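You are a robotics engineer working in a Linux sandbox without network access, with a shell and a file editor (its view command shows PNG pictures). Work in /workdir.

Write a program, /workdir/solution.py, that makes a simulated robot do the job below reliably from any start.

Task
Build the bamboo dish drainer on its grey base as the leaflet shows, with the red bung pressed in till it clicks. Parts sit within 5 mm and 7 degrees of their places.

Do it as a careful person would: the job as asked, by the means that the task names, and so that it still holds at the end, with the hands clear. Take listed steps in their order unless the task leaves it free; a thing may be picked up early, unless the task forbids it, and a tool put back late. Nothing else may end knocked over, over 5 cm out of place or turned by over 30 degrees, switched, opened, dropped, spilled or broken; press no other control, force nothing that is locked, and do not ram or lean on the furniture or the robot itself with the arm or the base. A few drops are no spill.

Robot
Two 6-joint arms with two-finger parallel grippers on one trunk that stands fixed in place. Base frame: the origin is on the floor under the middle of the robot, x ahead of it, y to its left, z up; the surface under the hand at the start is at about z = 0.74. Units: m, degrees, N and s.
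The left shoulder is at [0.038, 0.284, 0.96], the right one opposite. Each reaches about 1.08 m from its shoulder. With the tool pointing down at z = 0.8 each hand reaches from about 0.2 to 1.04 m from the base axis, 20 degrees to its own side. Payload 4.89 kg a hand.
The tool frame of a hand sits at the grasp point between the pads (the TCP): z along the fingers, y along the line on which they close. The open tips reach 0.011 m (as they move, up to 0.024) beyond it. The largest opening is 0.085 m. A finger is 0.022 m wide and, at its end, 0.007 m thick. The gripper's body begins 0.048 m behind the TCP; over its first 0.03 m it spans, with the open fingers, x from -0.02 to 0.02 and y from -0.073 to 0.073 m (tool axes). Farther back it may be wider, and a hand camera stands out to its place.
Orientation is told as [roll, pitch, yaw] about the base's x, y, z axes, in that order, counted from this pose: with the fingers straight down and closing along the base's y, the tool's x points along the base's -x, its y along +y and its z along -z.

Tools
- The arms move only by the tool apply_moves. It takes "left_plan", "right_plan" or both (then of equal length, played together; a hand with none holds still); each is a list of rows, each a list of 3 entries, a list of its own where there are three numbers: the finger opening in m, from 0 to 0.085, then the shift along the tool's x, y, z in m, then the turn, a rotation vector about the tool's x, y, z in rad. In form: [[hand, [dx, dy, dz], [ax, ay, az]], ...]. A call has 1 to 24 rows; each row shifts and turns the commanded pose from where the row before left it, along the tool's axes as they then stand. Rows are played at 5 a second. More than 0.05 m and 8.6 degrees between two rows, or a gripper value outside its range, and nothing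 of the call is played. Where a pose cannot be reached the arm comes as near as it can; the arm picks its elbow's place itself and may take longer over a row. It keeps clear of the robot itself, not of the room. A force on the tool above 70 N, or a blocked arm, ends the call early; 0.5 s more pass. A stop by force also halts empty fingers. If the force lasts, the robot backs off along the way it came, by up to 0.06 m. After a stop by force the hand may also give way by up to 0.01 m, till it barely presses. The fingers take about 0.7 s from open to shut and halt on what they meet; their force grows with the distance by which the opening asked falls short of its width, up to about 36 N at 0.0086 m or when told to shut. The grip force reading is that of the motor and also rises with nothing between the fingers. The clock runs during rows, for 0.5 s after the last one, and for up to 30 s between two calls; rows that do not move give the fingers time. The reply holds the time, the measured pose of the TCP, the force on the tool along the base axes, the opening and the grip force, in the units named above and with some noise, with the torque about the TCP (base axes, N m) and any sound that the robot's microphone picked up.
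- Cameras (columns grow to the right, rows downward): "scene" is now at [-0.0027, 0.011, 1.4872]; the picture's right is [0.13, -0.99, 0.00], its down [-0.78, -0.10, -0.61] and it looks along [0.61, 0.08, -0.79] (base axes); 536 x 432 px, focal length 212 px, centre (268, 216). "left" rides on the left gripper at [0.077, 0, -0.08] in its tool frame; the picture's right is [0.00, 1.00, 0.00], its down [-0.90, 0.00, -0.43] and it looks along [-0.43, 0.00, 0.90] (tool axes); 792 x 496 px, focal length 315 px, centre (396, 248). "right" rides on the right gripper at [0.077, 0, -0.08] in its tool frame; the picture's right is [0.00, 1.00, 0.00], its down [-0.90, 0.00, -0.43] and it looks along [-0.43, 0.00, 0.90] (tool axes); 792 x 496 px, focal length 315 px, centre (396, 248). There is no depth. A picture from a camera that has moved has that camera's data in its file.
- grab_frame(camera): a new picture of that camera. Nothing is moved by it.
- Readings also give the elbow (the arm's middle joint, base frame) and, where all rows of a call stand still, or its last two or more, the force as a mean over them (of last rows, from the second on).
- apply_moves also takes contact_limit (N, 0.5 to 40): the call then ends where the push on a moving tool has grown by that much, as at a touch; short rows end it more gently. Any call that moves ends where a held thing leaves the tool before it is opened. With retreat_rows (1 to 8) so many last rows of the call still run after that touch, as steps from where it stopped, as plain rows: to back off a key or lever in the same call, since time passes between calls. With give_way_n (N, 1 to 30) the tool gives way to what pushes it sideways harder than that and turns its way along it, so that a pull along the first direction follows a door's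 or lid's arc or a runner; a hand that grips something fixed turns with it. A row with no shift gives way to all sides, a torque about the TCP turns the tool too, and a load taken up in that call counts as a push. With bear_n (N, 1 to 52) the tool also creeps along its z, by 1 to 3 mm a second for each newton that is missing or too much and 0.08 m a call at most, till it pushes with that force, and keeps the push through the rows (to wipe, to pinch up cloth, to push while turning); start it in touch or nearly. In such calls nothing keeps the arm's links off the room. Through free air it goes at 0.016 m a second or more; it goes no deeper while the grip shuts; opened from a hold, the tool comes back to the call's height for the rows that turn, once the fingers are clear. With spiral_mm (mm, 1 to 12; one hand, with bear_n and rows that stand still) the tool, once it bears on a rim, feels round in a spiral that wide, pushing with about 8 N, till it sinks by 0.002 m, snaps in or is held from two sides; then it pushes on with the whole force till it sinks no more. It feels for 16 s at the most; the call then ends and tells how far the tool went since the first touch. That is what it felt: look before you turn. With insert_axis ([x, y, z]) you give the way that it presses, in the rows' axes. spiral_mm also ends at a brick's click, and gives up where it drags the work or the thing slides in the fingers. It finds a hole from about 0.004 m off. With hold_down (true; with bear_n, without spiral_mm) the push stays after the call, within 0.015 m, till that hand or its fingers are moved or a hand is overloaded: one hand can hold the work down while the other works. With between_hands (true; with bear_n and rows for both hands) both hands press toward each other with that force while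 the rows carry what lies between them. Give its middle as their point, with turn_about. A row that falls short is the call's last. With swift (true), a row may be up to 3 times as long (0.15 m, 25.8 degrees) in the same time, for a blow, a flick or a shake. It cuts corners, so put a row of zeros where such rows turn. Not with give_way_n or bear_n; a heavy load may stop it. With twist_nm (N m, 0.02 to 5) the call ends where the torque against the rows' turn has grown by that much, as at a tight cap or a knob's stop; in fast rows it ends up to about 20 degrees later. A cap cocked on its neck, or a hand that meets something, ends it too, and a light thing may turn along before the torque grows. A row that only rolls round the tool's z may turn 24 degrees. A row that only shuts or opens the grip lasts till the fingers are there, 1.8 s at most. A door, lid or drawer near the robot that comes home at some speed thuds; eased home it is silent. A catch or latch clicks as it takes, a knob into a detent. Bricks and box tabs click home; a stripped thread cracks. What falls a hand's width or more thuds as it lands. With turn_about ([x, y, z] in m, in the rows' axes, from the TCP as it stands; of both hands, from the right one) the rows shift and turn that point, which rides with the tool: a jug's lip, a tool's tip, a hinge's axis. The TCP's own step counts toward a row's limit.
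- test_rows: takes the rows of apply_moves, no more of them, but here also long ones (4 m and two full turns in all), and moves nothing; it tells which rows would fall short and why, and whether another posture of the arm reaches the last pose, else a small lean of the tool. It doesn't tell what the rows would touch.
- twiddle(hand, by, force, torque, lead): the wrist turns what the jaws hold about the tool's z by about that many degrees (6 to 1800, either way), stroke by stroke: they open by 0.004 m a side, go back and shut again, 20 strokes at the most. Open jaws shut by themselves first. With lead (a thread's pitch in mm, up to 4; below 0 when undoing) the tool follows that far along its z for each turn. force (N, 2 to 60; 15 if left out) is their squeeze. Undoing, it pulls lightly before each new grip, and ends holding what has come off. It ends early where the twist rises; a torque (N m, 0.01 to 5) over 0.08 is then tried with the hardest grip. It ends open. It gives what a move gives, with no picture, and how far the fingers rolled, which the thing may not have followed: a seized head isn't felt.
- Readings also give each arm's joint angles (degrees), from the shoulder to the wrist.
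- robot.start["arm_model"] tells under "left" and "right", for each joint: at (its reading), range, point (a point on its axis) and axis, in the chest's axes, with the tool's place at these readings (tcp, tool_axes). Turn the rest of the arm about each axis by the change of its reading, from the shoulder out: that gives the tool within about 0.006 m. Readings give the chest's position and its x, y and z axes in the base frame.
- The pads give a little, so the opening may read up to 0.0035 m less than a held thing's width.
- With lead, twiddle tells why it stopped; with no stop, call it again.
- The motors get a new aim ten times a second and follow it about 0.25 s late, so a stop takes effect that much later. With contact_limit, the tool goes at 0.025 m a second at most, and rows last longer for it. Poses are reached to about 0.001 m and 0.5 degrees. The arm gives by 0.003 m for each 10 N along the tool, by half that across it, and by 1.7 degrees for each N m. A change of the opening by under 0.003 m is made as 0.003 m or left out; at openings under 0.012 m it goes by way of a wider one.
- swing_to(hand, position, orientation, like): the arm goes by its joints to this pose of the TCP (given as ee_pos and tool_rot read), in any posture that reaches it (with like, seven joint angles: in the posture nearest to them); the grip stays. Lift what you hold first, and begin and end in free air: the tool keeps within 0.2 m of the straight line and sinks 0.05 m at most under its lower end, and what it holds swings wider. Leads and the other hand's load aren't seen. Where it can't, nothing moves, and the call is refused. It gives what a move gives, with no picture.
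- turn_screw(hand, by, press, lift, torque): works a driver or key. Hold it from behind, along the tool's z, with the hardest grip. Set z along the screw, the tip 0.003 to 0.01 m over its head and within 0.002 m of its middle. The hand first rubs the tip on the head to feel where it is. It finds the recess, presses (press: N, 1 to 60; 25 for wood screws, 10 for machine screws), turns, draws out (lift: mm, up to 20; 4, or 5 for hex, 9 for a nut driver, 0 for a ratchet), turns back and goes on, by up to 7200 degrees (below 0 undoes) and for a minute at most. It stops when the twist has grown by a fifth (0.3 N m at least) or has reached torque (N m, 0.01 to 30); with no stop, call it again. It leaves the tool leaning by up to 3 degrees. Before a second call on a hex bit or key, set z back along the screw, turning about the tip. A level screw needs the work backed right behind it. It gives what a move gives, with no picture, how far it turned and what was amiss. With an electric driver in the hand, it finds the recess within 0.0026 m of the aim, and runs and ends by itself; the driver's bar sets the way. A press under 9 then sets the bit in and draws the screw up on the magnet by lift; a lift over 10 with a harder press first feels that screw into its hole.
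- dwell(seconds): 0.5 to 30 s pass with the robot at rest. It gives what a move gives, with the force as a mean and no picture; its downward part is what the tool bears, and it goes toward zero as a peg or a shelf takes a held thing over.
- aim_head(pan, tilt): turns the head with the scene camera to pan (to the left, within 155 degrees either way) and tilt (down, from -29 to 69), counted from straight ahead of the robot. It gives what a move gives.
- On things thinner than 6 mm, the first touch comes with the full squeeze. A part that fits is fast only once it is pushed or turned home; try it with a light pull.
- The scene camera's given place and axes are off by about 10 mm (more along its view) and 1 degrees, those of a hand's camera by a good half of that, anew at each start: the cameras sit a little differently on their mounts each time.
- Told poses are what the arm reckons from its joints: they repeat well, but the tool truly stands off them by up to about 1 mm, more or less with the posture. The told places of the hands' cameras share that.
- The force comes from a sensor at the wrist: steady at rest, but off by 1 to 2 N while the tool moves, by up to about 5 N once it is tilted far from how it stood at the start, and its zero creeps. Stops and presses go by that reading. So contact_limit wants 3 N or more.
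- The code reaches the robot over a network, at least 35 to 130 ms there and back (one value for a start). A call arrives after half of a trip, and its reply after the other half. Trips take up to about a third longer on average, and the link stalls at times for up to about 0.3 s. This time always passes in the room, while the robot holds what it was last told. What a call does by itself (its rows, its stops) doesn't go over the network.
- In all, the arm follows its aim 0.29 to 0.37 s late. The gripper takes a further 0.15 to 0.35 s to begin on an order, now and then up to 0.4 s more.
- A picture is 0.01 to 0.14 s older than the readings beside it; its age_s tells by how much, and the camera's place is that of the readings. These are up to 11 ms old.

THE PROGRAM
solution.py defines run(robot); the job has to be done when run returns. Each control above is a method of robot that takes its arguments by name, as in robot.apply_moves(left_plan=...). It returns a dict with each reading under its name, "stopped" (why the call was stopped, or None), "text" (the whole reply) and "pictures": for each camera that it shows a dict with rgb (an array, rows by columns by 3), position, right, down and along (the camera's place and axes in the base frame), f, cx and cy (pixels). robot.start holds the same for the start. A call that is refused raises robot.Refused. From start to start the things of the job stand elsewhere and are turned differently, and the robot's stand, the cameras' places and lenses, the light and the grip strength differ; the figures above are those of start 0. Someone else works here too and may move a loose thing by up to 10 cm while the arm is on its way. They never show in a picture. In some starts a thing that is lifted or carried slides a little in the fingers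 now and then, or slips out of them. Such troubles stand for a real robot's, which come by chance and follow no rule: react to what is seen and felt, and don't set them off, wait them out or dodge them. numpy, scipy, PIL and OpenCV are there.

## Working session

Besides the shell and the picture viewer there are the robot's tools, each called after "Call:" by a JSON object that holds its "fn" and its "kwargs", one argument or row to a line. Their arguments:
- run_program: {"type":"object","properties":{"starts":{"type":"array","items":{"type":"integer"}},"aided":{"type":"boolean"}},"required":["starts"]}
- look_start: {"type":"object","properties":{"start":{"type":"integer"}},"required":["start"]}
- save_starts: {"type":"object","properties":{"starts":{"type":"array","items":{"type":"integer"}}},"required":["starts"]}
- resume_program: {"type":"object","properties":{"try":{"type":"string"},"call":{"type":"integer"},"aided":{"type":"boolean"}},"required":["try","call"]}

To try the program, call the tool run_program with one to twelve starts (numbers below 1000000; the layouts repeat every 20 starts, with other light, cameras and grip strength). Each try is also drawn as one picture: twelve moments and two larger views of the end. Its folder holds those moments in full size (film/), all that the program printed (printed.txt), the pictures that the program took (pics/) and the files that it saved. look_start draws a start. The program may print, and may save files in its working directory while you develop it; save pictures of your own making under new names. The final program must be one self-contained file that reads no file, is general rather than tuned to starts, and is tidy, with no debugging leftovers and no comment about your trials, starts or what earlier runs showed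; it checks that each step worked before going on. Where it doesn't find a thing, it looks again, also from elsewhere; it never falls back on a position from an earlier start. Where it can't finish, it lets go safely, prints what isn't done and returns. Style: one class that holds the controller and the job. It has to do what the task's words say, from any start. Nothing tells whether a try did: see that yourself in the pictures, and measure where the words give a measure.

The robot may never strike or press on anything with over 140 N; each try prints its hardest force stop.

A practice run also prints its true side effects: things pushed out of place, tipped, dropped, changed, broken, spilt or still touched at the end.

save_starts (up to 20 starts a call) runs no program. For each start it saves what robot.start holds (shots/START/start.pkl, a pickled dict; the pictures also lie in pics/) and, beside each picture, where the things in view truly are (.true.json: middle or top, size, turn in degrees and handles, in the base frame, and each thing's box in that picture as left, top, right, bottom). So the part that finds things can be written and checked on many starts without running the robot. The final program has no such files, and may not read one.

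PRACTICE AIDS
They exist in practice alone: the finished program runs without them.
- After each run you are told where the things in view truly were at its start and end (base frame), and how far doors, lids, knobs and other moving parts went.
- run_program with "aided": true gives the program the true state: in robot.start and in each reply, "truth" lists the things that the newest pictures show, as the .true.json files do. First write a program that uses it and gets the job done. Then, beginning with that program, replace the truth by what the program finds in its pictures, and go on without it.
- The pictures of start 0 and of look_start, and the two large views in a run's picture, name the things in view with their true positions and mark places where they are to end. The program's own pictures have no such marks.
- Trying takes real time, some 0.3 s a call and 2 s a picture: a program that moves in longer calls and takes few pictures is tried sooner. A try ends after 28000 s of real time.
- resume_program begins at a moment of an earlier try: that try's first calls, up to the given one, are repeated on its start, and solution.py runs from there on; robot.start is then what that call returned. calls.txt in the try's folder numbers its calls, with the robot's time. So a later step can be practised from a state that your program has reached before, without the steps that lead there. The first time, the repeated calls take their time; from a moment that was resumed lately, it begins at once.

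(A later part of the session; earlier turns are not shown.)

```bash
cd /workdir; cut -c1-330 runs/006_start0/printed.txt
```

```text
grip [581.7 364.9 772. ] F [-0.5, -0.5, 3.8] [0.01, -0.03, -0.01] gap 0.018 36.4 t 4.6  []
lifted [579.9 365.9 899.5] F [-0.2, -0.1, -0.8] [0.0, -0.01, -0.01] gap 0.018 35.9 t 7.1  []
held [ 1.56 -0.01 -0.2   0.02 -0.47  0.11] 0.8444330119645417 179
other [-0.06 -0.07 -0.16 -0.06  0.21 -0.11] 0.7941506728511163 397
  settled 3 [  0.65  -0.37 -10.92] [-0.12  0.03 -0.11]
down [632.7  38.2 777.8] F [0.1, 0.0, -0.5] [0.01, 0.02, -0.02] gap 0.018 36.0 t 16.5 stopped in row 3 (left hand):  []
  above 8.016023264590167
spiral [630.2  37.3 769.8] F [-4.2, -1.8, 9.3] [0.11, 0.08, -0.11] gap 0.018 36.1 t 34.4  []
    ['the left tool went since the first touch: [-0.0024, -0.0006, 0.0]', 'stops so far: 1, the hardest at 70 N']
  above -0.011593164381706877
bear [630.5  37.3 769.7] F [-4.2, -2.1, 9.2] [0.1, 0.04, -0.1] gap 0.018 36.2 t 36.0  []
  above [-2.45 -0.49 -0.11]
open [630.6  37.3 769.8] F [0.0, 0.0, 0.0] [0.01, 0.01, 0.01] gap 0.034 0.0 t 37.9  []
RESULT [-2.54 -0.19 -0.22  0.01  0.16  0.13] 0.9586952555232903 256 

grip [584.4 419.6 771.7] F [-2.3, -0.9, 10.5] [-0.04, 0.18, 0.03] gap 0.018 36.0 t 45.4  []
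lifted [578.8 417.1 897.4] F [-0.2, 0.2, -0.9] [-0.01, -0.03, 0.0] gap 0.018 36.1 t 48.1  []
held [ 1.26 -0.01  0.67  0.07  0.34 -0.04] 0.9723693523426001 184
other [ 1.61  0.12 -0.54  0.02  0.    0.27] 0.4150105728288374 169
  settled 1 [-0.23 -0.11 -8.27] [ 0.03 -0.46  0.04]
down [635.3 248.  777.8] F [0.0, -0.2, -0.6] [0.04, -0.02, -0.01] gap 0.018 35.7 t 55.7 stopped in row 2 (left hand):  []
  above 7.3580754214775945
spiral [632.2 245.9 770.1] F [-0.1, -0.5, 0.6] [0.0, 0.03, 0.01] gap 0.018 35.3 t 64.6 stopped in row 3 (left hand): it sank and bears again, or is held from two sides; the commanded pose is now the measured one []
    ['the left tool went since the first touch: [-0.0034, -0.0018, -0.0048]', 'stops so far: 2, the hardest at 84 N', 'stopped in row 3 (left hand): it sank and bears again, or is held from two sides; the commanded pose is now the measured one']
  above -0.08780623138604504
bear [632.2 246.  770. ] F [-2.7, 0.4, 9.9] [-0.04, 0.0, 0.02] gap 0.018 35.9 t 66.2  []
  above [-3.67 -1.66 -0.2 ]
open [632.2 245.9 770.2] F [0.1, -0.2, 0.3] [0.01, 0.02, 0.02] gap 0.034 0.1 t 68.3  []
RESULT [-3.88 -1.65 -0.48 -0.03 -0.14  0.06] 0.98828125 256 

grip [601.1 469.7 771.8] F [0.1, 0.0, 2.4] [0.06, -0.1, -0.01] gap 0.0201 36.1 t 75.0  []
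lifted [599.6 468.9 898.8] F [0.1, 0.1, -1.2] [0.0, 0.02, -0.01] gap 0.0201 35.6 t 77.5  []
held [ 1.18  0.08  0.82 -0.    0.09  0.08] 0.9792746113989638 193
other [-0.1   0.12  2.53 -0.06  0.   -0.39] 0.539711174460188 310
other [ 0.58 -0.27  0.08  0.   -0.01 -1.07] 0.7043356024473765 20
other [ 0.2  -0.22 -0.3  -0.01  0.01 -0.07] 0.9215686274509803 102
  settled 0 [  0.    -0.23 -20.16] [-0.01 -0.1   0.22]
down [668.9 139.  782.3] F [-0.1, -1.0, -0.8] [0.01, -0.06, -0.01] gap 0.0201 35.5 t 84.8 stopped in row 5 (left hand):  []
  above 6.660468852194512
bear [668.7 139.1 773.7] F [0.3, -3.5, 1.7] [-0.06, -0.02, -0.03] gap 0.0201 35.7 t 86.5  []
  above [ 0.2  -0.57 -1.94]
open [668.6 140.1 772.7] F [0.1, -0.3, 0.5] [0.06, -0.01, 0.02] gap 0.034 0.1 t 87.9  []
RESULT [ 0.37 -0.49 -1.64  0.    0.01  0.25] 1.0 344 

grip [604.2 524.2 771.7] F [0.0, -0.4, 0.6] [-0.02, 0.04, 0.0] gap 0.0201 35.8 t 96.1  []
lifted [598.9 520.4 901.1] F [0.0, -0.1, -1.2] [0.03, 0.0, -0.01] gap 0.0201 35.7 t 98.6  []
held [0.1  0.09 1.15 0.02 0.31 0.06] 0.9695743980435657 199
other [ 0.22  0.09  0.62 -0.02 -0.02 -0.03] 0.4099154711310619 303
other [-0.19 -0.76  0.01  0.   -0.   -0.57] 0.75 28
other [ 0.38 -0.15 -0.15 -0.03  0.01 -0.23] 0.7272169866065301 132
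  settled 3 [ -0.66  -0.27 -22.09] [ 0.21 -0.28 -0.05]
down [584.4 136.7 782.4] F [0.2, -1.4, -1.2] [-0.02, -0.01, -0.02] gap 0.0201 35.7 t 109.6 stopped in row 6 (left hand):  []
  above 6.570622823148908
bear [584. 137. 774.] F [0.0, -3.2, 1.4] [-0.01, 0.01, -0.01] gap 0.0201 35.7 t 111.2  []
  above [-0.45 -0.51 -1.84]
open [584.2 137.  773. ] F [0.0, 0.1, 0.4] [0.0, 0.01, 0.04] gap 0.034 0.0 t 112.7  []
RESULT [-0.15 -0.71 -1.57 -0.1   0.    0.2 ] 1.0 346 

[array([668.33, 142.01, 762.62]), array([584.2 , 141.93, 763.03])]
grip [ 609.7 -151.4  800.3] F [0.9, -0.2, 12.7] [0.01, 0.15, -0.02] gap 0.0121 35.4 t 128.3  []
lifted [ 608.6 -152.   970.2] F [1.2, -0.5, -0.2] [0.06, 0.18, -0.01] gap 0.0121 35.5 t 131.2  []
held [ 0.39 -0.06 -0.45  0.13 -0.45 -0.  ] 0.8598491617346679 44
other [ 0.07  0.22  0.55 -0.01 -0.09 -0.04] 0.9289472312210858 489
  settled 3 [  0.05  -0.66 -19.61] [-0.03 -0.35  0.1 ]
down [669.1 222.6 826.7] F [1.0, -0.4, -0.2] [0.06, 0.15, -0.01] gap 0.0121 36.1 t 141.1 stopped in row 2 (right hand): []
  above 18.314371762475858
spiral [668.2 219.6 811.9] F [1.5, 1.3, 0.2] [0.04, 0.19, 0.01] gap 0.0121 35.8 t 147.8 stopped in row 3 (right hand): it sank and bears again, or is held from two sides; the commanded pose is now the measured one []
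    ['the right tool went since the first touch: [-0.0011, -0.0033, 0.0003]', 'stops so far: 4, the hardest at 84 N', 'stopped in row 3 (right hand): it sank and bears again, or is held from two sides; the commanded pose is now the measured one']
  above 3.509621563161369
bear [668.5 219.8 811.7] F [0.3, -0.3, 7.2] [-0.03, 0.23, 0.0] gap 0.0121 36.0 t 149.5  []
  above [-0.65 -2.3   3.31]
open [668.5 219.7 812.1] F [1.3, 0.1, 0.7] [-0.01, 0.2, 0.0] gap 0.0264 0.0 t 151.4  []
RESULT [ 0.3  -1.76 -0.71  0.03  0.17 -0.  ] 0.8072070250146778 166 

grip [ 611.4 -201.8  800.3] F [0.8, 0.2, 22.3] [-0.13, 0.19, -0.01] gap 0.0121 35.9 t 159.0  []
lifted [ 609.4 -202.7  965.8] F [1.5, 0.7, 0.4] [-0.11, 0.23, -0.02] gap 0.0121 36.2 t 161.9  []
held [ 0.31 -0.11  0.57  0.24  0.45 -0.  ] 0.9485622960307895 49
other [-0.28 -1.62  0.1  -0.01 -0.09  0.02] 0.8967585686196294 538
  settled 3 [  0.74   0.09 -31.67] [ 1.96 -0.35  0.23]
down [670.6 188.9 840.1] F [1.6, 0.5, 2.3] [-0.05, 0.26, -0.01] gap 0.0121 36.3 t 171.4 stopped in row 2 (right hand): []
  above 30.634722179460063
spiral [671.2 186.8 821.3] F [1.7, 0.0, 2.0] [-0.11, 0.28, 0.01] gap 0.0121 36.6 t 188.5 stopped in row 3 (right hand): it sank and bears again, or is held from two sides; the commanded pose is now the measured one []
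    ['the right tool went since the first touch: [0.0, -0.0026, -0.0184]', 'stops so far: 4, the hardest at 84 N', 'stopped in row 3 (right hand): it sank and bears again, or is held from two sides; the commanded pose is now the measured one']
  above 11.82564331525171
bear [671.7 186.7 820.8] F [0.1, -1.8, 6.7] [0.0, 0.28, 0.0] gap 0.0121 35.4 t 190.2  []
  above [ 0.87 -3.36 11.33]
open [671.7 186.4 821.4] F [0.5, -1.2, 1.3] [0.02, 0.07, 0.0] gap 0.0264 0.0 t 192.0  []
RESULT [ 0.36  0.13 -0.84 -0.23 -0.09  0.  ] 0.7456341180742591 166 

grip [ 610.9 -251.7  800.5] F [0.9, -1.9, 18.4] [-0.29, 0.12, 0.0] gap 0.0121 36.3 t 200.6  []
lifted [ 608.1 -251.   969.1] F [0.7, 0.2, -0.5] [-0.04, 0.13, -0.02] gap 0.0121 36.0 t 204.3  []
held [ 1.65 -0.38  0.24  0.15  0.12 -0.  ] 0.9710775395271631 38
other [ 0.06  0.35  0.13 -0.01 -0.08  0.07] 0.8561633811711808 539
  settled 3 [  0.16  -0.88 -31.55] [ 1.55 -0.58 -0.19]
down [672.  158.3 839.8] F [1.4, 0.4, 2.4] [-0.04, 0.22, 0.0] gap 0.0121 35.9 t 214.0 stopped in row 2 (right hand): []
  above 30.41077648866397
spiral [672.2 157.1 832.8] F [1.8, -2.2, 4.0] [0.09, 0.33, 0.02] gap 0.0121 35.7 t 231.2  []
    ['the right tool went since the first touch: [-0.0002, -0.0016, -0.0067]', 'stops so far: 4, the hardest at 84 N']
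  above 23.421442432104868
bear [672.4 156.8 829.5] F [0.0, -2.5, 4.7] [0.11, 0.12, 0.03] gap 0.0121 35.9 t 232.9  []
  above [ 0.63 -1.56 20.12]
open [672.2 155.6 830.4] F [0.7, -0.6, 1.5] [-0.07, 0.15, 0.01] gap 0.026 0.1 t 235.2  []
RESULT [ 0.69 -0.11 -1.14 -0.74 -0.02  0.01] 0.798247533385292 166 

grip [ 610.1 -301.2  800.7] F [1.3, 1.4, 14.3] [-0.1, 0.23, -0.02] gap 0.0121 35.8 t 243.1  []
lifted [ 609.1 -300.9  970.6] F [1.1, 0.9, -0.5] [-0.12, 0.15, -0.02] gap 0.0121 36.0 t 246.0  []
held [ 3.16  0.08  0.3   0.64  0.15 -0.01] 0.893863799061836 46
other [ 0.19 -0.23  0.18  0.   -0.08 -0.06] 0.810590111335611 537
  settled 3 [  0.08  -0.08 -31.04] [ 1.35 -0.55 -0.08]
down [672.6 124.6 839.8] F [0.3, 0.0, 0.8] [0.0, 0.07, -0.02] gap 0.0121 35.9 t 254.9 stopped in row 2 (right hand): []
  above 30.12115447243091
spiral [673.5 123.  821.5] F [1.3, -0.8, 2.0] [-0.08, 0.23, 0.02] gap 0.0121 35.4 t 273.3 stopped in row 3 (right hand): it sank and bears again, or is held from two sides; the commanded pose is now the measured one []
    ['the right tool went since the first touch: [0.0004, -0.0023, -0.0181]', 'stops so far: 4, the hardest at 84 N', 'stopped in row 3 (right hand): it sank and bears again, or is held from two sides; the commanded pose is now the measured one']
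  above 11.829790123175087
bear [673.8 122.8 820.7] F [-0.1, -2.0, 7.9] [0.03, 0.26, 0.03] gap 0.0121 35.5 t 274.9  []
  above [ 1.24 -2.99 11.03]
open [674.1 121.6 822.2] F [1.1, -3.4, 2.9] [0.12, 0.21, 0.02] gap 0.026 0.0 t 277.0  []
RESULT [ 0.84  0.48 -1.95 -0.08  0.26  0.  ] 0.7339113151382545 166 

grip [ 658.8 -201.1  800.6] F [1.2, 0.3, 15.9] [-0.1, 0.26, 0.0] gap 0.0121 35.6 t 284.3  []
lifted [ 657.3 -200.7  969.2] F [1.0, 1.0, -0.5] [-0.15, 0.14, -0.02] gap 0.0121 35.8 t 287.2  []
held [ 3.5  -0.22  0.37  0.06  0.24 -0.  ] 0.8924394376943584 44
other [ 0.28  0.65 -0.07  0.   -0.09 -0.1 ] 0.7754319046442484 538
  settled 3 [ -0.72  -1.15 -31.01] [ 1.34 -0.46 -0.09]
down [674.5  94.2 840.4] F [0.8, -0.2, 3.1] [0.07, 0.16, -0.02] gap 0.0121 35.7 t 296.4 stopped in row 3 (right hand): []
  above 30.674694708563877
spiral [677.2  94.6 838.6] F [0.3, 0.2, 5.8] [0.13, 0.13, -0.02] gap 0.0121 36.0 t 313.6  []
    ['the right tool went since the first touch: [0.0024, 0.0002, -0.0016]', 'stops so far: 4, the hardest at 84 N']
  above 28.864126112678413
bear [677.1  93.7 838.6] F [1.2, -0.1, 6.7] [0.17, 0.23, -0.02] gap 0.0121 36.3 t 315.2  []
  above [ 3.43 -0.48 28.86]
open [676.8  93.4 839.7] F [1.3, -2.0, 2.6] [0.07, 0.25, 0.01] gap 0.026 0.1 t 317.1  []
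RESULT [ 0.26 -1.17  0.37 -0.92  0.58  0.01] 0.16300529685366968 166 
```

```bash
cd /workdir; ls; ls src tools runs v | head -120; wc -l src/* tools/*; cat src/a_core.py
```

```text
pics
runs
shots
solution.py
src
start0
tools
v
runs:
002_start1
003_start0
004_start0
005_start0
006_start0

src:
a_core.py

tools:
ba.py
ba2.py
base.py
cams.py
d1.py
d2.py
dims.py
exp1.py
m1.py
m2.py
m3.py
m4.py
meas.py
pk2png.py
sheet.py

v:
a.png
b.png
c.png
mount0.pkl
sheet_left.png
sheet_right.png
sheet_scene.png
  419 src/a_core.py
   44 tools/ba.py
   45 tools/ba2.py
   43 tools/base.py
   18 tools/cams.py
   18 tools/d1.py
   53 tools/d2.py
   76 tools/dims.py
   67 tools/exp1.py
    6 tools/m1.py
   13 tools/m2.py
   10 tools/m3.py
   11 tools/m4.py
   24 tools/meas.py
    7 tools/pk2png.py
   22 tools/sheet.py
  876 total
"""Builds the bamboo dish drainer: bung, feet, rails, pegs, posts and cup, in the leaflet's order.

The hand cameras are calibrated on the tray and on their own fingers. Parts are found by colour,
fitted edge by edge to models, gripped where a height map leaves room, and set in by touch.
Shapes are given in mm; all else is in m and rad. Poses are 4 x 4 matrices.
"""
import itertools

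import cv2
import numpy as np
from scipy import ndimage
from scipy.spatial.transform import Rotation

MM = 1e-3
DEG = np.pi / 180
EX, EY, EZ = np.eye(3)
CORNERS = np.array(list(itertools.product((-1.0, 1.0), repeat=3)))
HANDS = ("left", "right")
TOOL_DOWN = np.diag([-1.0, 1.0, -1.0])
FULL_OPEN = 0.085


# ---------------------------------------------------------------- geometry

def unit(v):
    return v / (np.linalg.norm(v, axis=-1, keepdims=True) + 1e-12)


def dot(a, b):
    return (a * b).sum(-1)


def turn(vector):
    return Rotation.from_rotvec(vector).as_matrix()


def turn_vector(rot):
    return Rotation.from_matrix(rot).as_rotvec()


def turn_between(a, b):
    """The least turn that takes the unit vector a to b."""
    axis = np.cross(a, b)
    sine = np.linalg.norm(axis)
    if sine < 1e-9:
        axis = np.cross(a, EX if abs(a[0]) < 0.9 else EY)
    return turn(unit(axis) * np.arctan2(sine, a @ b))


def angle_between(a, b):
    return np.arccos(np.clip(dot(a, b), -1, 1))


def wrap(angle):
    return (angle + np.pi) % (2 * np.pi) - np.pi


def make_pose(rot=np.eye(3), pos=(0, 0, 0)):
    pose = np.eye(4)
    pose[:3, :3], pose[:3, 3] = rot, pos
    return pose


def invert(pose):
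    return make_pose(pose[:3, :3].T, -pose[:3, :3].T @ pose[:3, 3])


def carry_points(pose, points):
    return np.asarray(points) @ pose[:3, :3].T + pose[:3, 3]


def shifted(pose, offset):
    return make_pose(pose[:3, :3], pose[:3, 3] + offset)


def twist_pose(twist):
    return make_pose(turn(twist[3:]), twist[:3])


def heading(pose):
    return np.arctan2(pose[1, 0], pose[0, 0])


def midpoints(half, spacing):
    count = max(1, round(2 * half / spacing))
    return ((np.arange(count) + 0.5) / count * 2 - 1) * half


def box(x, y, z, adds=True):
    """A box over the ranges x, y and z, added to a shape or cut from it."""
    low, high = np.array([x, y, z], float).T * MM
    return adds, False, (low + high) / 2, (high - low) / 2


def cylinder(diameter, z, at=(0, 0), adds=True):
    """An upright cylinder over the range z, added to a shape or cut from it."""
    r = diameter / 2
    return (adds, True) + box((at[0] - r, at[0] + r), (at[1] - r, at[1] + r), z)[2:]


class Shape:
    """A solid of boxes and cylinders, with the points of its edges and of its skin."""

    def __init__(self, solids, colour=None, spacing=2.5):
        self.solids, self.colour, self.spacing = solids, colour, spacing * MM
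        self.bounds = [(centre, half) for adds, _, centre, half in solids if adds]
        self.low = np.min([centre - half for centre, half in self.bounds], 0)
        self.high = np.max([centre + half for centre, half in self.bounds], 0)
        self.edges = self._find_edges()
        self._skins = {}

    def contains(self, points, grow=0.0):
        inside = np.zeros(points.shape[:-1], bool)
        for adds, is_round, centre, half in self.solids:
            q = np.abs(points - centre)
            size = half + (grow if adds else -grow)
            if is_round:
                within = q[..., 0] ** 2 + q[..., 1] ** 2 < size[0] ** 2
            else:
                within = (q[..., 0] < size[0]) & (q[..., 1] < size[1])
            within &= q[..., 2] < size[2]
            inside = inside | within if adds else inside & ~within
        return inside

    def _find_edges(self):
        """Edge points, the ways into the two faces that meet there, and whether it is a ridge."""
        found = []
        for adds, is_round, centre, half in self.solids:
            if is_round:
                angles = midpoints(np.pi, min(self.spacing / half[0], 0.3))
                radial = np.outer(np.cos(angles), EX) + np.outer(np.sin(angles), EY)
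                for end in (-1, 1):
                    found.append((centre + radial * half[0] + end * half[2] * EZ, radial, EZ, not adds))
                continue
            for k, s, t in itertools.product(range(3), (-1, 1), (-1, 1)):
                along, a, b = np.roll(np.eye(3), -k, axis=0)
                steps = midpoints(half[k], self.spacing)
                found.append((centre + (s * a + t * b) * half + np.outer(steps, along), a, b, False))
        points = np.vstack([f[0] for f in found])
        a, b = (np.vstack([np.broadcast_to(f[k], f[0].shape) for f in found]) for k in (1, 2))
        bore = np.concatenate([np.full(len(f[0]), f[3]) for f in found])
        signs = np.array([(1, 1), (1, -1), (-1, 1), (-1, -1)])
        filled = np.stack([self.contains(points + 0.1 * MM * (s * a + t * b)) for s, t in signs], 1)
        ridge = filled.sum(1) == 1
        keep = ridge | ((filled.sum(1) == 3) & ~(bore & (self.colour is not None)))
        odd = signs[np.where(ridge, filled.argmax(1), filled.argmin(1))]
        return points[keep], (a * odd[:, :1])[keep], (b * odd[:, 1:])[keep], ridge[keep], bore[keep]

    def skin(self, spacing):
        """Points all over the surface."""
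        if spacing not in self._skins:
            found = []
            for _, is_round, centre, half in self.solids:
                grids = [np.linspace(-h, h, int(2 * h / spacing) + 2) for h in half]
                for k in (2,) if is_round else range(3):
                    axes = [g[[0, -1]] if i == k else g for i, g in enumerate(grids)]
                    face = np.stack(np.meshgrid(*axes), -1).reshape(-1, 3)
                    found.append(centre + (face[np.hypot(*face[:, :2].T) < half[0]] if is_round else face))
                if is_round:
                    angle, z = np.meshgrid(midpoints(np.pi, min(spacing / half[0], 0.8)), grids[2])
                    wall = np.stack([np.cos(angle) * half[0], np.sin(angle) * half[0], z], -1)
                    found.append(centre + wall.reshape(-1, 3))
            points = np.vstack(found)
            around = self.contains(points[:, None] + 1e-5 * CORNERS)
            self._skins[spacing] = points[around.any(1) & ~around.all(1)]
        return self._skins[spacing]

    def outline(self, eye, up):
        """The edges seen from eye: points, directions, the side with more of a cue, and that cue.

        The cue is 0 for none, 1 for brightness and 2 for a warm colour. Level faces are taken to
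        be brighter than upright ones.
        """
        points, a, b, ridge, bore = self.edges
        sight = unit(eye - points)
        outward = np.where(ridge, -1.0, 1.0)[:, None]
        normal_a, normal_b = outward * b, outward * a
        sees_a, sees_b = dot(normal_a, sight) > 0.02, dot(normal_b, sight) > 0.02
        crease = (dot(normal_a, sight) > 0.15) & (dot(normal_b, sight) > 0.15)
        contour = ridge & (sees_a != sees_b)
        lit_a, lit_b = normal_a @ up, normal_b @ up
        inward = np.where(sees_a[:, None], a, b)
        side = np.where(crease[:, None], np.where((lit_a > lit_b)[:, None], a, b), inward)
        cue = np.where(crease, abs(lit_a - lit_b) > 0.5, 0)
        if self.colour in ("red", "dark wood", "bamboo"):
            cue = np.where(contour, np.where(bore, 1, 2), cue)
        elif self.colour is None:
            upright = np.where(sees_a, lit_a, lit_b) < 0.5
            side = np.where((contour & upright)[:, None], -side, side)
            contour &= upright | (bore & (dot(a, sight) > 0))
            cue = np.where(contour, 1, cue)
        else:
            cue = 0 * cue
        keep = crease | contour
        found = [(points[keep], np.cross(a, b)[keep], side[keep], cue[keep])]
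        for adds, is_round, centre, half in self.solids:
            distance = np.hypot(*(eye - centre)[:2])
            if not (adds and is_round) or distance < 1.5 * half[0]:
                continue
            for sign in (-1, 1):
                angle = np.arctan2(*(eye - centre)[1::-1]) + sign * np.arccos(half[0] / distance)
                radial = np.array([np.cos(angle), np.sin(angle), 0])
                line = centre + radial * half[0] + np.outer(midpoints(half[2], self.spacing), EZ)
                line = line[self.contains(line - 0.1 * MM * radial) & ~self.contains(line + 0.1 * MM * radial)]
                ones = np.ones((len(line), 1))
                cue = {None: 1, "steel": 0}.get(self.colour, 2)
                found.append((line, ones * EZ, ones * radial * (1 if cue == 1 else -1), np.full(len(line), cue)))
        points, along, side, cue = (np.concatenate(column) for column in zip(*found))
        steps = 0.8 * MM * 1.35 ** np.arange(17)
        rays = points[:, None] + unit(eye - points)[:, None] * steps[:, None]
        seen = ~self.contains(rays, -0.1 * MM).any(1)
        return points[seen], along[seen], side[seen], cue[seen]


class PadShape:
    """The edges of the two finger pads that stand out in the picture of their own camera."""

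    def __init__(self, gap):
        tip, found = tip_reach(gap), []
        for sign in (-1, 1):
            inner, grey, outer = (sign * (gap / 2 + d * MM) for d in (0, 1.38, 6.53))
            near, top = 11 * MM, tip - 37.5 * MM
            for start, end, bright, count in (
                    ((-near, inner, top + 2 * MM), (-near, inner, tip - 5 * MM), -sign * EY, 24),
                    ((-7 * MM, inner, tip), (7 * MM, inner, tip), EZ, 16),
                    ((near, grey, top + 2 * MM), (near, grey, tip - 6 * MM), sign * EY, 24),
                    ((near, outer, top + 4 * MM), (near, outer, tip - 12 * MM), -sign * EY, 18),
                    ((near, grey + sign * MM, top), (near, outer - sign * MM, top), EZ, 8)):
                line = np.linspace(start, end, count)
                ones = np.ones((count, 1))
                found.append((line, ones * unit(line[1] - line[0]), ones * bright, np.ones(count, int)))
        self.lines = tuple(np.concatenate(column) for column in zip(*found))

    def outline(self, eye, up):
        return self.lines


def tip_reach(gap):
    """How far the finger tips reach beyond the TCP at this opening."""
    return np.sqrt(0.0575 ** 2 - (gap / 2 - 0.0057) ** 2) - 0.033


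def hand_boxes(gap):
    """The gripper with its camera as (pose, half size) boxes in the tool frame."""
    tip, half = tip_reach(gap) / MM, gap / 2 / MM
    swing = np.arcsin((half - 5.7) / 57.5) - np.arcsin(37 / 57.5)
    elbow = np.array([30.6, -83.7]) + turn(-swing * EZ)[:2, :2] @ (32.5, -6.0)
    boxes = []

    def add(x, y, z):
        boxes.append((make_pose(pos=box(x, y, z)[2]), abs(box(x, y, z)[3])))

    def link(start, end, width, thickness, sign):
        start, end = (np.array([0, sign * p[0], p[1]]) * MM for p in (start, end))
        size = np.array([width, thickness, np.linalg.norm(end - start) / MM + thickness]) * MM / 2
        way = end - start
        boxes.append((make_pose(turn(np.arctan2(-way[1], way[2]) * EX), (start + end) / 2), size))

    for sign in (-1, 1):
        add((-11, 11), sign * np.array([half, half + 7.5]), (tip - 37.5, tip))
        add((-8, 8), sign * np.array([half + 7.5, half + 13.2]), (tip - 42, tip - 6.5))
        knuckle, heel = (half + 7.5, tip - 44), (half + 25.5, tip - 51)
        link(knuckle, (13.2, -80), 39, 12, sign)
        link(knuckle, heel, 27, 11, sign)
        link(heel, elbow, 28, 12, sign)
        link(elbow, (30.6, -83.7), 14, 14, sign)
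    add((-16, 16), (-27, 27), (-75, -48))
    add((-20, 20), (-42, 42), (-100, -70))
    for a, b in ((38, 16), (29, 29), (16, 38)):
        add((-a, a), (-b, b), (-200, -97))
    add((-57, -30), (-18, 18), (-132, -83))
    add((36, 68), (-8, 8), (-130, -102))
    add((61, 99), (-18, 18), (-121, -82))
    return boxes


# ---------------------------------------------------------------- pictures

class View:
    """A picture, with the pose and the opening of the hand that took it."""

    def __init__(self, picture, mount, hand=None, tool=np.eye(4), gap=FULL_OPEN):
        self.rgb = cv2.GaussianBlur(picture["rgb"].astype(np.float32), (0, 0), 0.6)
        self.focal, self.centre = picture["f"], np.array([picture["cx"], picture["cy"]]) - 0.5
        self.mount, self.hand, self.tool, self.gap = mount, hand, tool, gap

    @property
    def camera(self):
        return self.tool @ self.mount

    def project(self, points):
        local = carry_points(invert(self.camera), points)
        return local[..., :2] / np.maximum(local[..., 2:], 1e-3) * self.focal + self.centre

    def within(self, pixels, margin=0):
        size = np.array(self.rgb.shape[1::-1]) - 1
        return ((pixels >= margin) & (pixels <= size - margin)).all(-1)

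    def hidden(self, points, boxes, margin):
        """Which points lie behind one of the (pose, half size) boxes."""
        if not boxes or not len(points):
            return np.zeros(len(points), bool)
        eye = self.camera[:3, 3]
        poses, half = np.array([b[0] for b in boxes]), np.array([b[1] for b in boxes]) + margin
        start = np.einsum("mji,mj->mi", poses[:, :3, :3], eye - poses[:, :3, 3])
        outside = (abs(start) > half).any(1)
        rays = (points - eye) @ poses[outside, :3, :3] + 1e-12
        near, far = ((s * half - start)[outside, None] / rays for s in (-1, 1))
        enter, leave = np.minimum(near, far).max(2), np.maximum(near, far).min(2)
        return ((enter < leave) & (enter < 1) & (enter > 0)).any(0)

    def find_edges(self, pixels, normals, cue, reach):
        """Looks along each normal for an edge: how far off it lies, and how strong it is."""
        offsets = np.arange(-2 * round(2 * reach + 2), 2 * round(2 * reach + 2) + 1) / 2
        along = normals[:, None, ::-1] * (1, -1)
        grid = (pixels[:, None] + normals[:, None] * offsets[:, None]).astype(np.float32)
        profile = sum(cv2.remap(self.rgb, grid + np.float32(s * along), None, cv2.INTER_LINEAR,
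                                borderMode=cv2.BORDER_REPLICATE) for s in (-1, 0, 1)) / 3
        level = profile.mean(2)
        warmth = profile[..., 0] - profile[..., 1:].mean(2)
        scale = level.mean(1, keepdims=True) + 40
        change = np.linalg.norm(profile[:, 2:] - profile[:, :-2], axis=2) / np.sqrt(3) / scale
        brighter, warmer = ((v[:, 2:] - v[:, :-2]) / scale for v in (level, warmth))
        strength = np.where(cue[:, None] == 1, brighter, change)
        strength = np.where(cue[:, None] == 2, 0.5 * change + warmer, strength)
        peak = (strength[:, 1:-1] >= strength[:, :-2]) & (strength[:, 1:-1] > strength[:, 2:])
        merit = np.sqrt(np.maximum(strength[:, 1:-1], 0)) * peak * np.exp(-0.5 * (offsets[2:-2] / reach) ** 2)
        rows, best = np.arange(len(pixels)), merit.argmax(1)
        before, top, after = (strength[rows, best + k] for k in range(3))
        offset = offsets[best + 2] + np.clip(0.25 * (before - after) / (before - 2 * top + after - 1e-9), -0.3, 0.3)
        return offset, np.where(merit[rows, best] > 0, top, 0)


class Sighting:
    """The edges of one shape in one view; the shape's pose is given in the frame of carrier."""

    def __init__(self, view, shape, pose, boxes=(), carrier=np.eye(4)):
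        self.view, self.carrier = view, carrier
        place = carrier @ pose
        points, along, side, cue = shape.outline(carry_points(invert(place), view.camera[:3, 3]), place[2, :3])
        world = carry_points(place, points)
        pixels = view.project(world)
        way = view.project(carry_points(place, points + 0.1 * MM * along)) - pixels
        normals = unit(way)[:, ::-1] * (1, -1)
        toward = view.project(carry_points(place, points + 0.1 * MM * side)) - pixels
        normals *= np.where(dot(normals, toward) < 0, -1, 1)[:, None]
        keep = view.within(pixels, 6) & ~view.hidden(world, boxes, 1.2 * MM)
        self.share = keep.sum() / max(len(keep), 1)
        self.points, self.normals, self.cue = points[keep], normals[keep], cue[keep]

    def measure(self, pose, reach):
        """Per edge point: its miss in pixels, a weight, and the miss's slopes by shape and camera twist."""
        if not len(self.points):
            return np.zeros(0), np.zeros(0), np.zeros((0, 6)), np.zeros((0, 6))
        relative = invert(self.view.camera) @ self.carrier @ pose
        local = carry_points(relative, self.points)
        flat = local[:, :2] / local[:, 2:]
        miss, strength = self.view.find_edges(flat * self.view.focal + self.view.centre, self.normals, self.cue, reach)
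        slope = np.c_[self.normals, -dot(self.normals, flat)] * self.view.focal / local[:, 2:]
        own = slope @ relative[:3, :3]
        weight = np.clip((strength - 0.008) / 0.04, 0, 1)
        return miss, weight, np.c_[own, np.cross(self.points, own)], -np.c_[slope, np.cross(local, slope)]


def robust(miss, weight, reach):
    """Weights of edge points; neighbours share their errors, so each counts for little."""
    return 0.5 * weight / (1 + (miss / (0.4 * reach)) ** 2)


def pose_offset(pose, origin):
    return np.r_[pose[:3, 3] - origin[:3, 3], turn_vector(pose[:3, :3] @ origin[:3, :3].T)]


def fit_pose(shape, pose, looks, spread, reaches=(4, 3, 2, 1.5, 1.5), expected=None):
    """Moves a shape onto its edges in the looks, each (view, boxes that may hide it, carrier).

    spread tells how far it may be from the expected pose, along and about the carrier's axes.
    Returns the pose, the share of edge points that were met, and their number.
    """
    expected = pose if expected is None else expected
    stiffness = np.diag(1 / np.square(spread))
    for step, reach in enumerate(reaches):
        if step in (0, 2, 5):
            sightings = [Sighting(view, shape, pose, boxes, carrier) for view, boxes, carrier in looks]
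        miss, weight, slopes, _ = (np.concatenate(c) for c in zip(*(s.measure(pose, reach) for s in sightings)))
        axes = np.kron(np.eye(2), pose[:3, :3])
        weighted = slopes.T * robust(miss, weight, reach)
        twist = np.linalg.solve(weighted @ slopes + axes.T @ stiffness @ axes,
                                weighted @ miss - axes.T @ stiffness @ pose_offset(pose, expected))
        pose = pose @ twist_pose(twist)
    met = (abs(miss - slopes @ twist) < 1.0) * np.minimum(2 * weight, 1)
    return pose, met.sum() / max(len(met), 1), len(met)


# ---------------------------------------------------------------- the things on the table

FOOT_PLACES = (0.140, -0.070)
RAIL_PLACES = (0.042, -0.042)
HOLE_PLACES = (0.080, 0.048, 0.016, -0.016, -0.048, -0.080)
RACK_PLACES = [(x, y) for x in (-0.048, 0, 0.048) for y in (0.075, 0.025, -0.025, -0.075)]
RING, SOCKET = (29.8, -130.7), (-49.9, -132.8)
TRAY_FLOOR, MAT_TOP = 0.006, 0.008

TRAY = Shape([box((-90.5, 90.5), (-174, 174), (0, 15.5)), box((-85, 85), (-170, 170), (6, 15.5), False)]
             + [box(sorted((s * 59.2, s * 76.7)), sorted((y / MM + t * 10, y / MM + t * 13.2)), (6, 14))
                for y in FOOT_PLACES for s in (-1, 1) for t in (-1, 1)]
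             + [cylinder(63.6, (6, 15.4), RING), cylinder(57.6, (6, 15.4), RING, False),
                cylinder(25.4, (6, 14.5), SOCKET), cylinder(18.5, (6, 14.5), SOCKET, False)])
RACK = Shape([box((-196, 80), (-115, 115), (0, 7.5))]
             + [box((x - 13, x + 13), (-95, 95), (7.5, 24)) for x in (-48, 0, 48)], "green", 4)
BUNG = Shape([cylinder(17.4, (-8, 0)), cylinder(25, (0, 3)), cylinder(13.8, (3, 17))], "red", 1.2)
FOOT = Shape([box((-83.7, 83.7), (-8.9, 8.9), (-12, 12))]
             + [box((x - 10.5, x + 10.5), (-8.9, 8.9), (2, 12), False) for x in (-42, 42)], "dark wood", 2)
RAIL = Shape([box((-124.6, 124.6), (-10, 10), (-13, 13))]
             + [box((x - 9.5, x + 9.5), (-10, 10), (-13, -4), False) for x in (-105, 105)]
             + [cylinder(12.8, (-5, 13), (x / MM, 0), False) for x in HOLE_PLACES], "bamboo", 2)
PEG = Shape([cylinder(11.9, (-50, 49.6))], "bamboo", 1.5)
POST = Shape([cylinder(11.9, (-74.5, 50.5)), cylinder(17, (50.5, 74.5))], "bamboo", 1.5)
CUP = Shape([cylinder(55.5, (-47.5, 47.5)), cylinder(53.5, (-45.5, 47.5), adds=False)], "steel")
```

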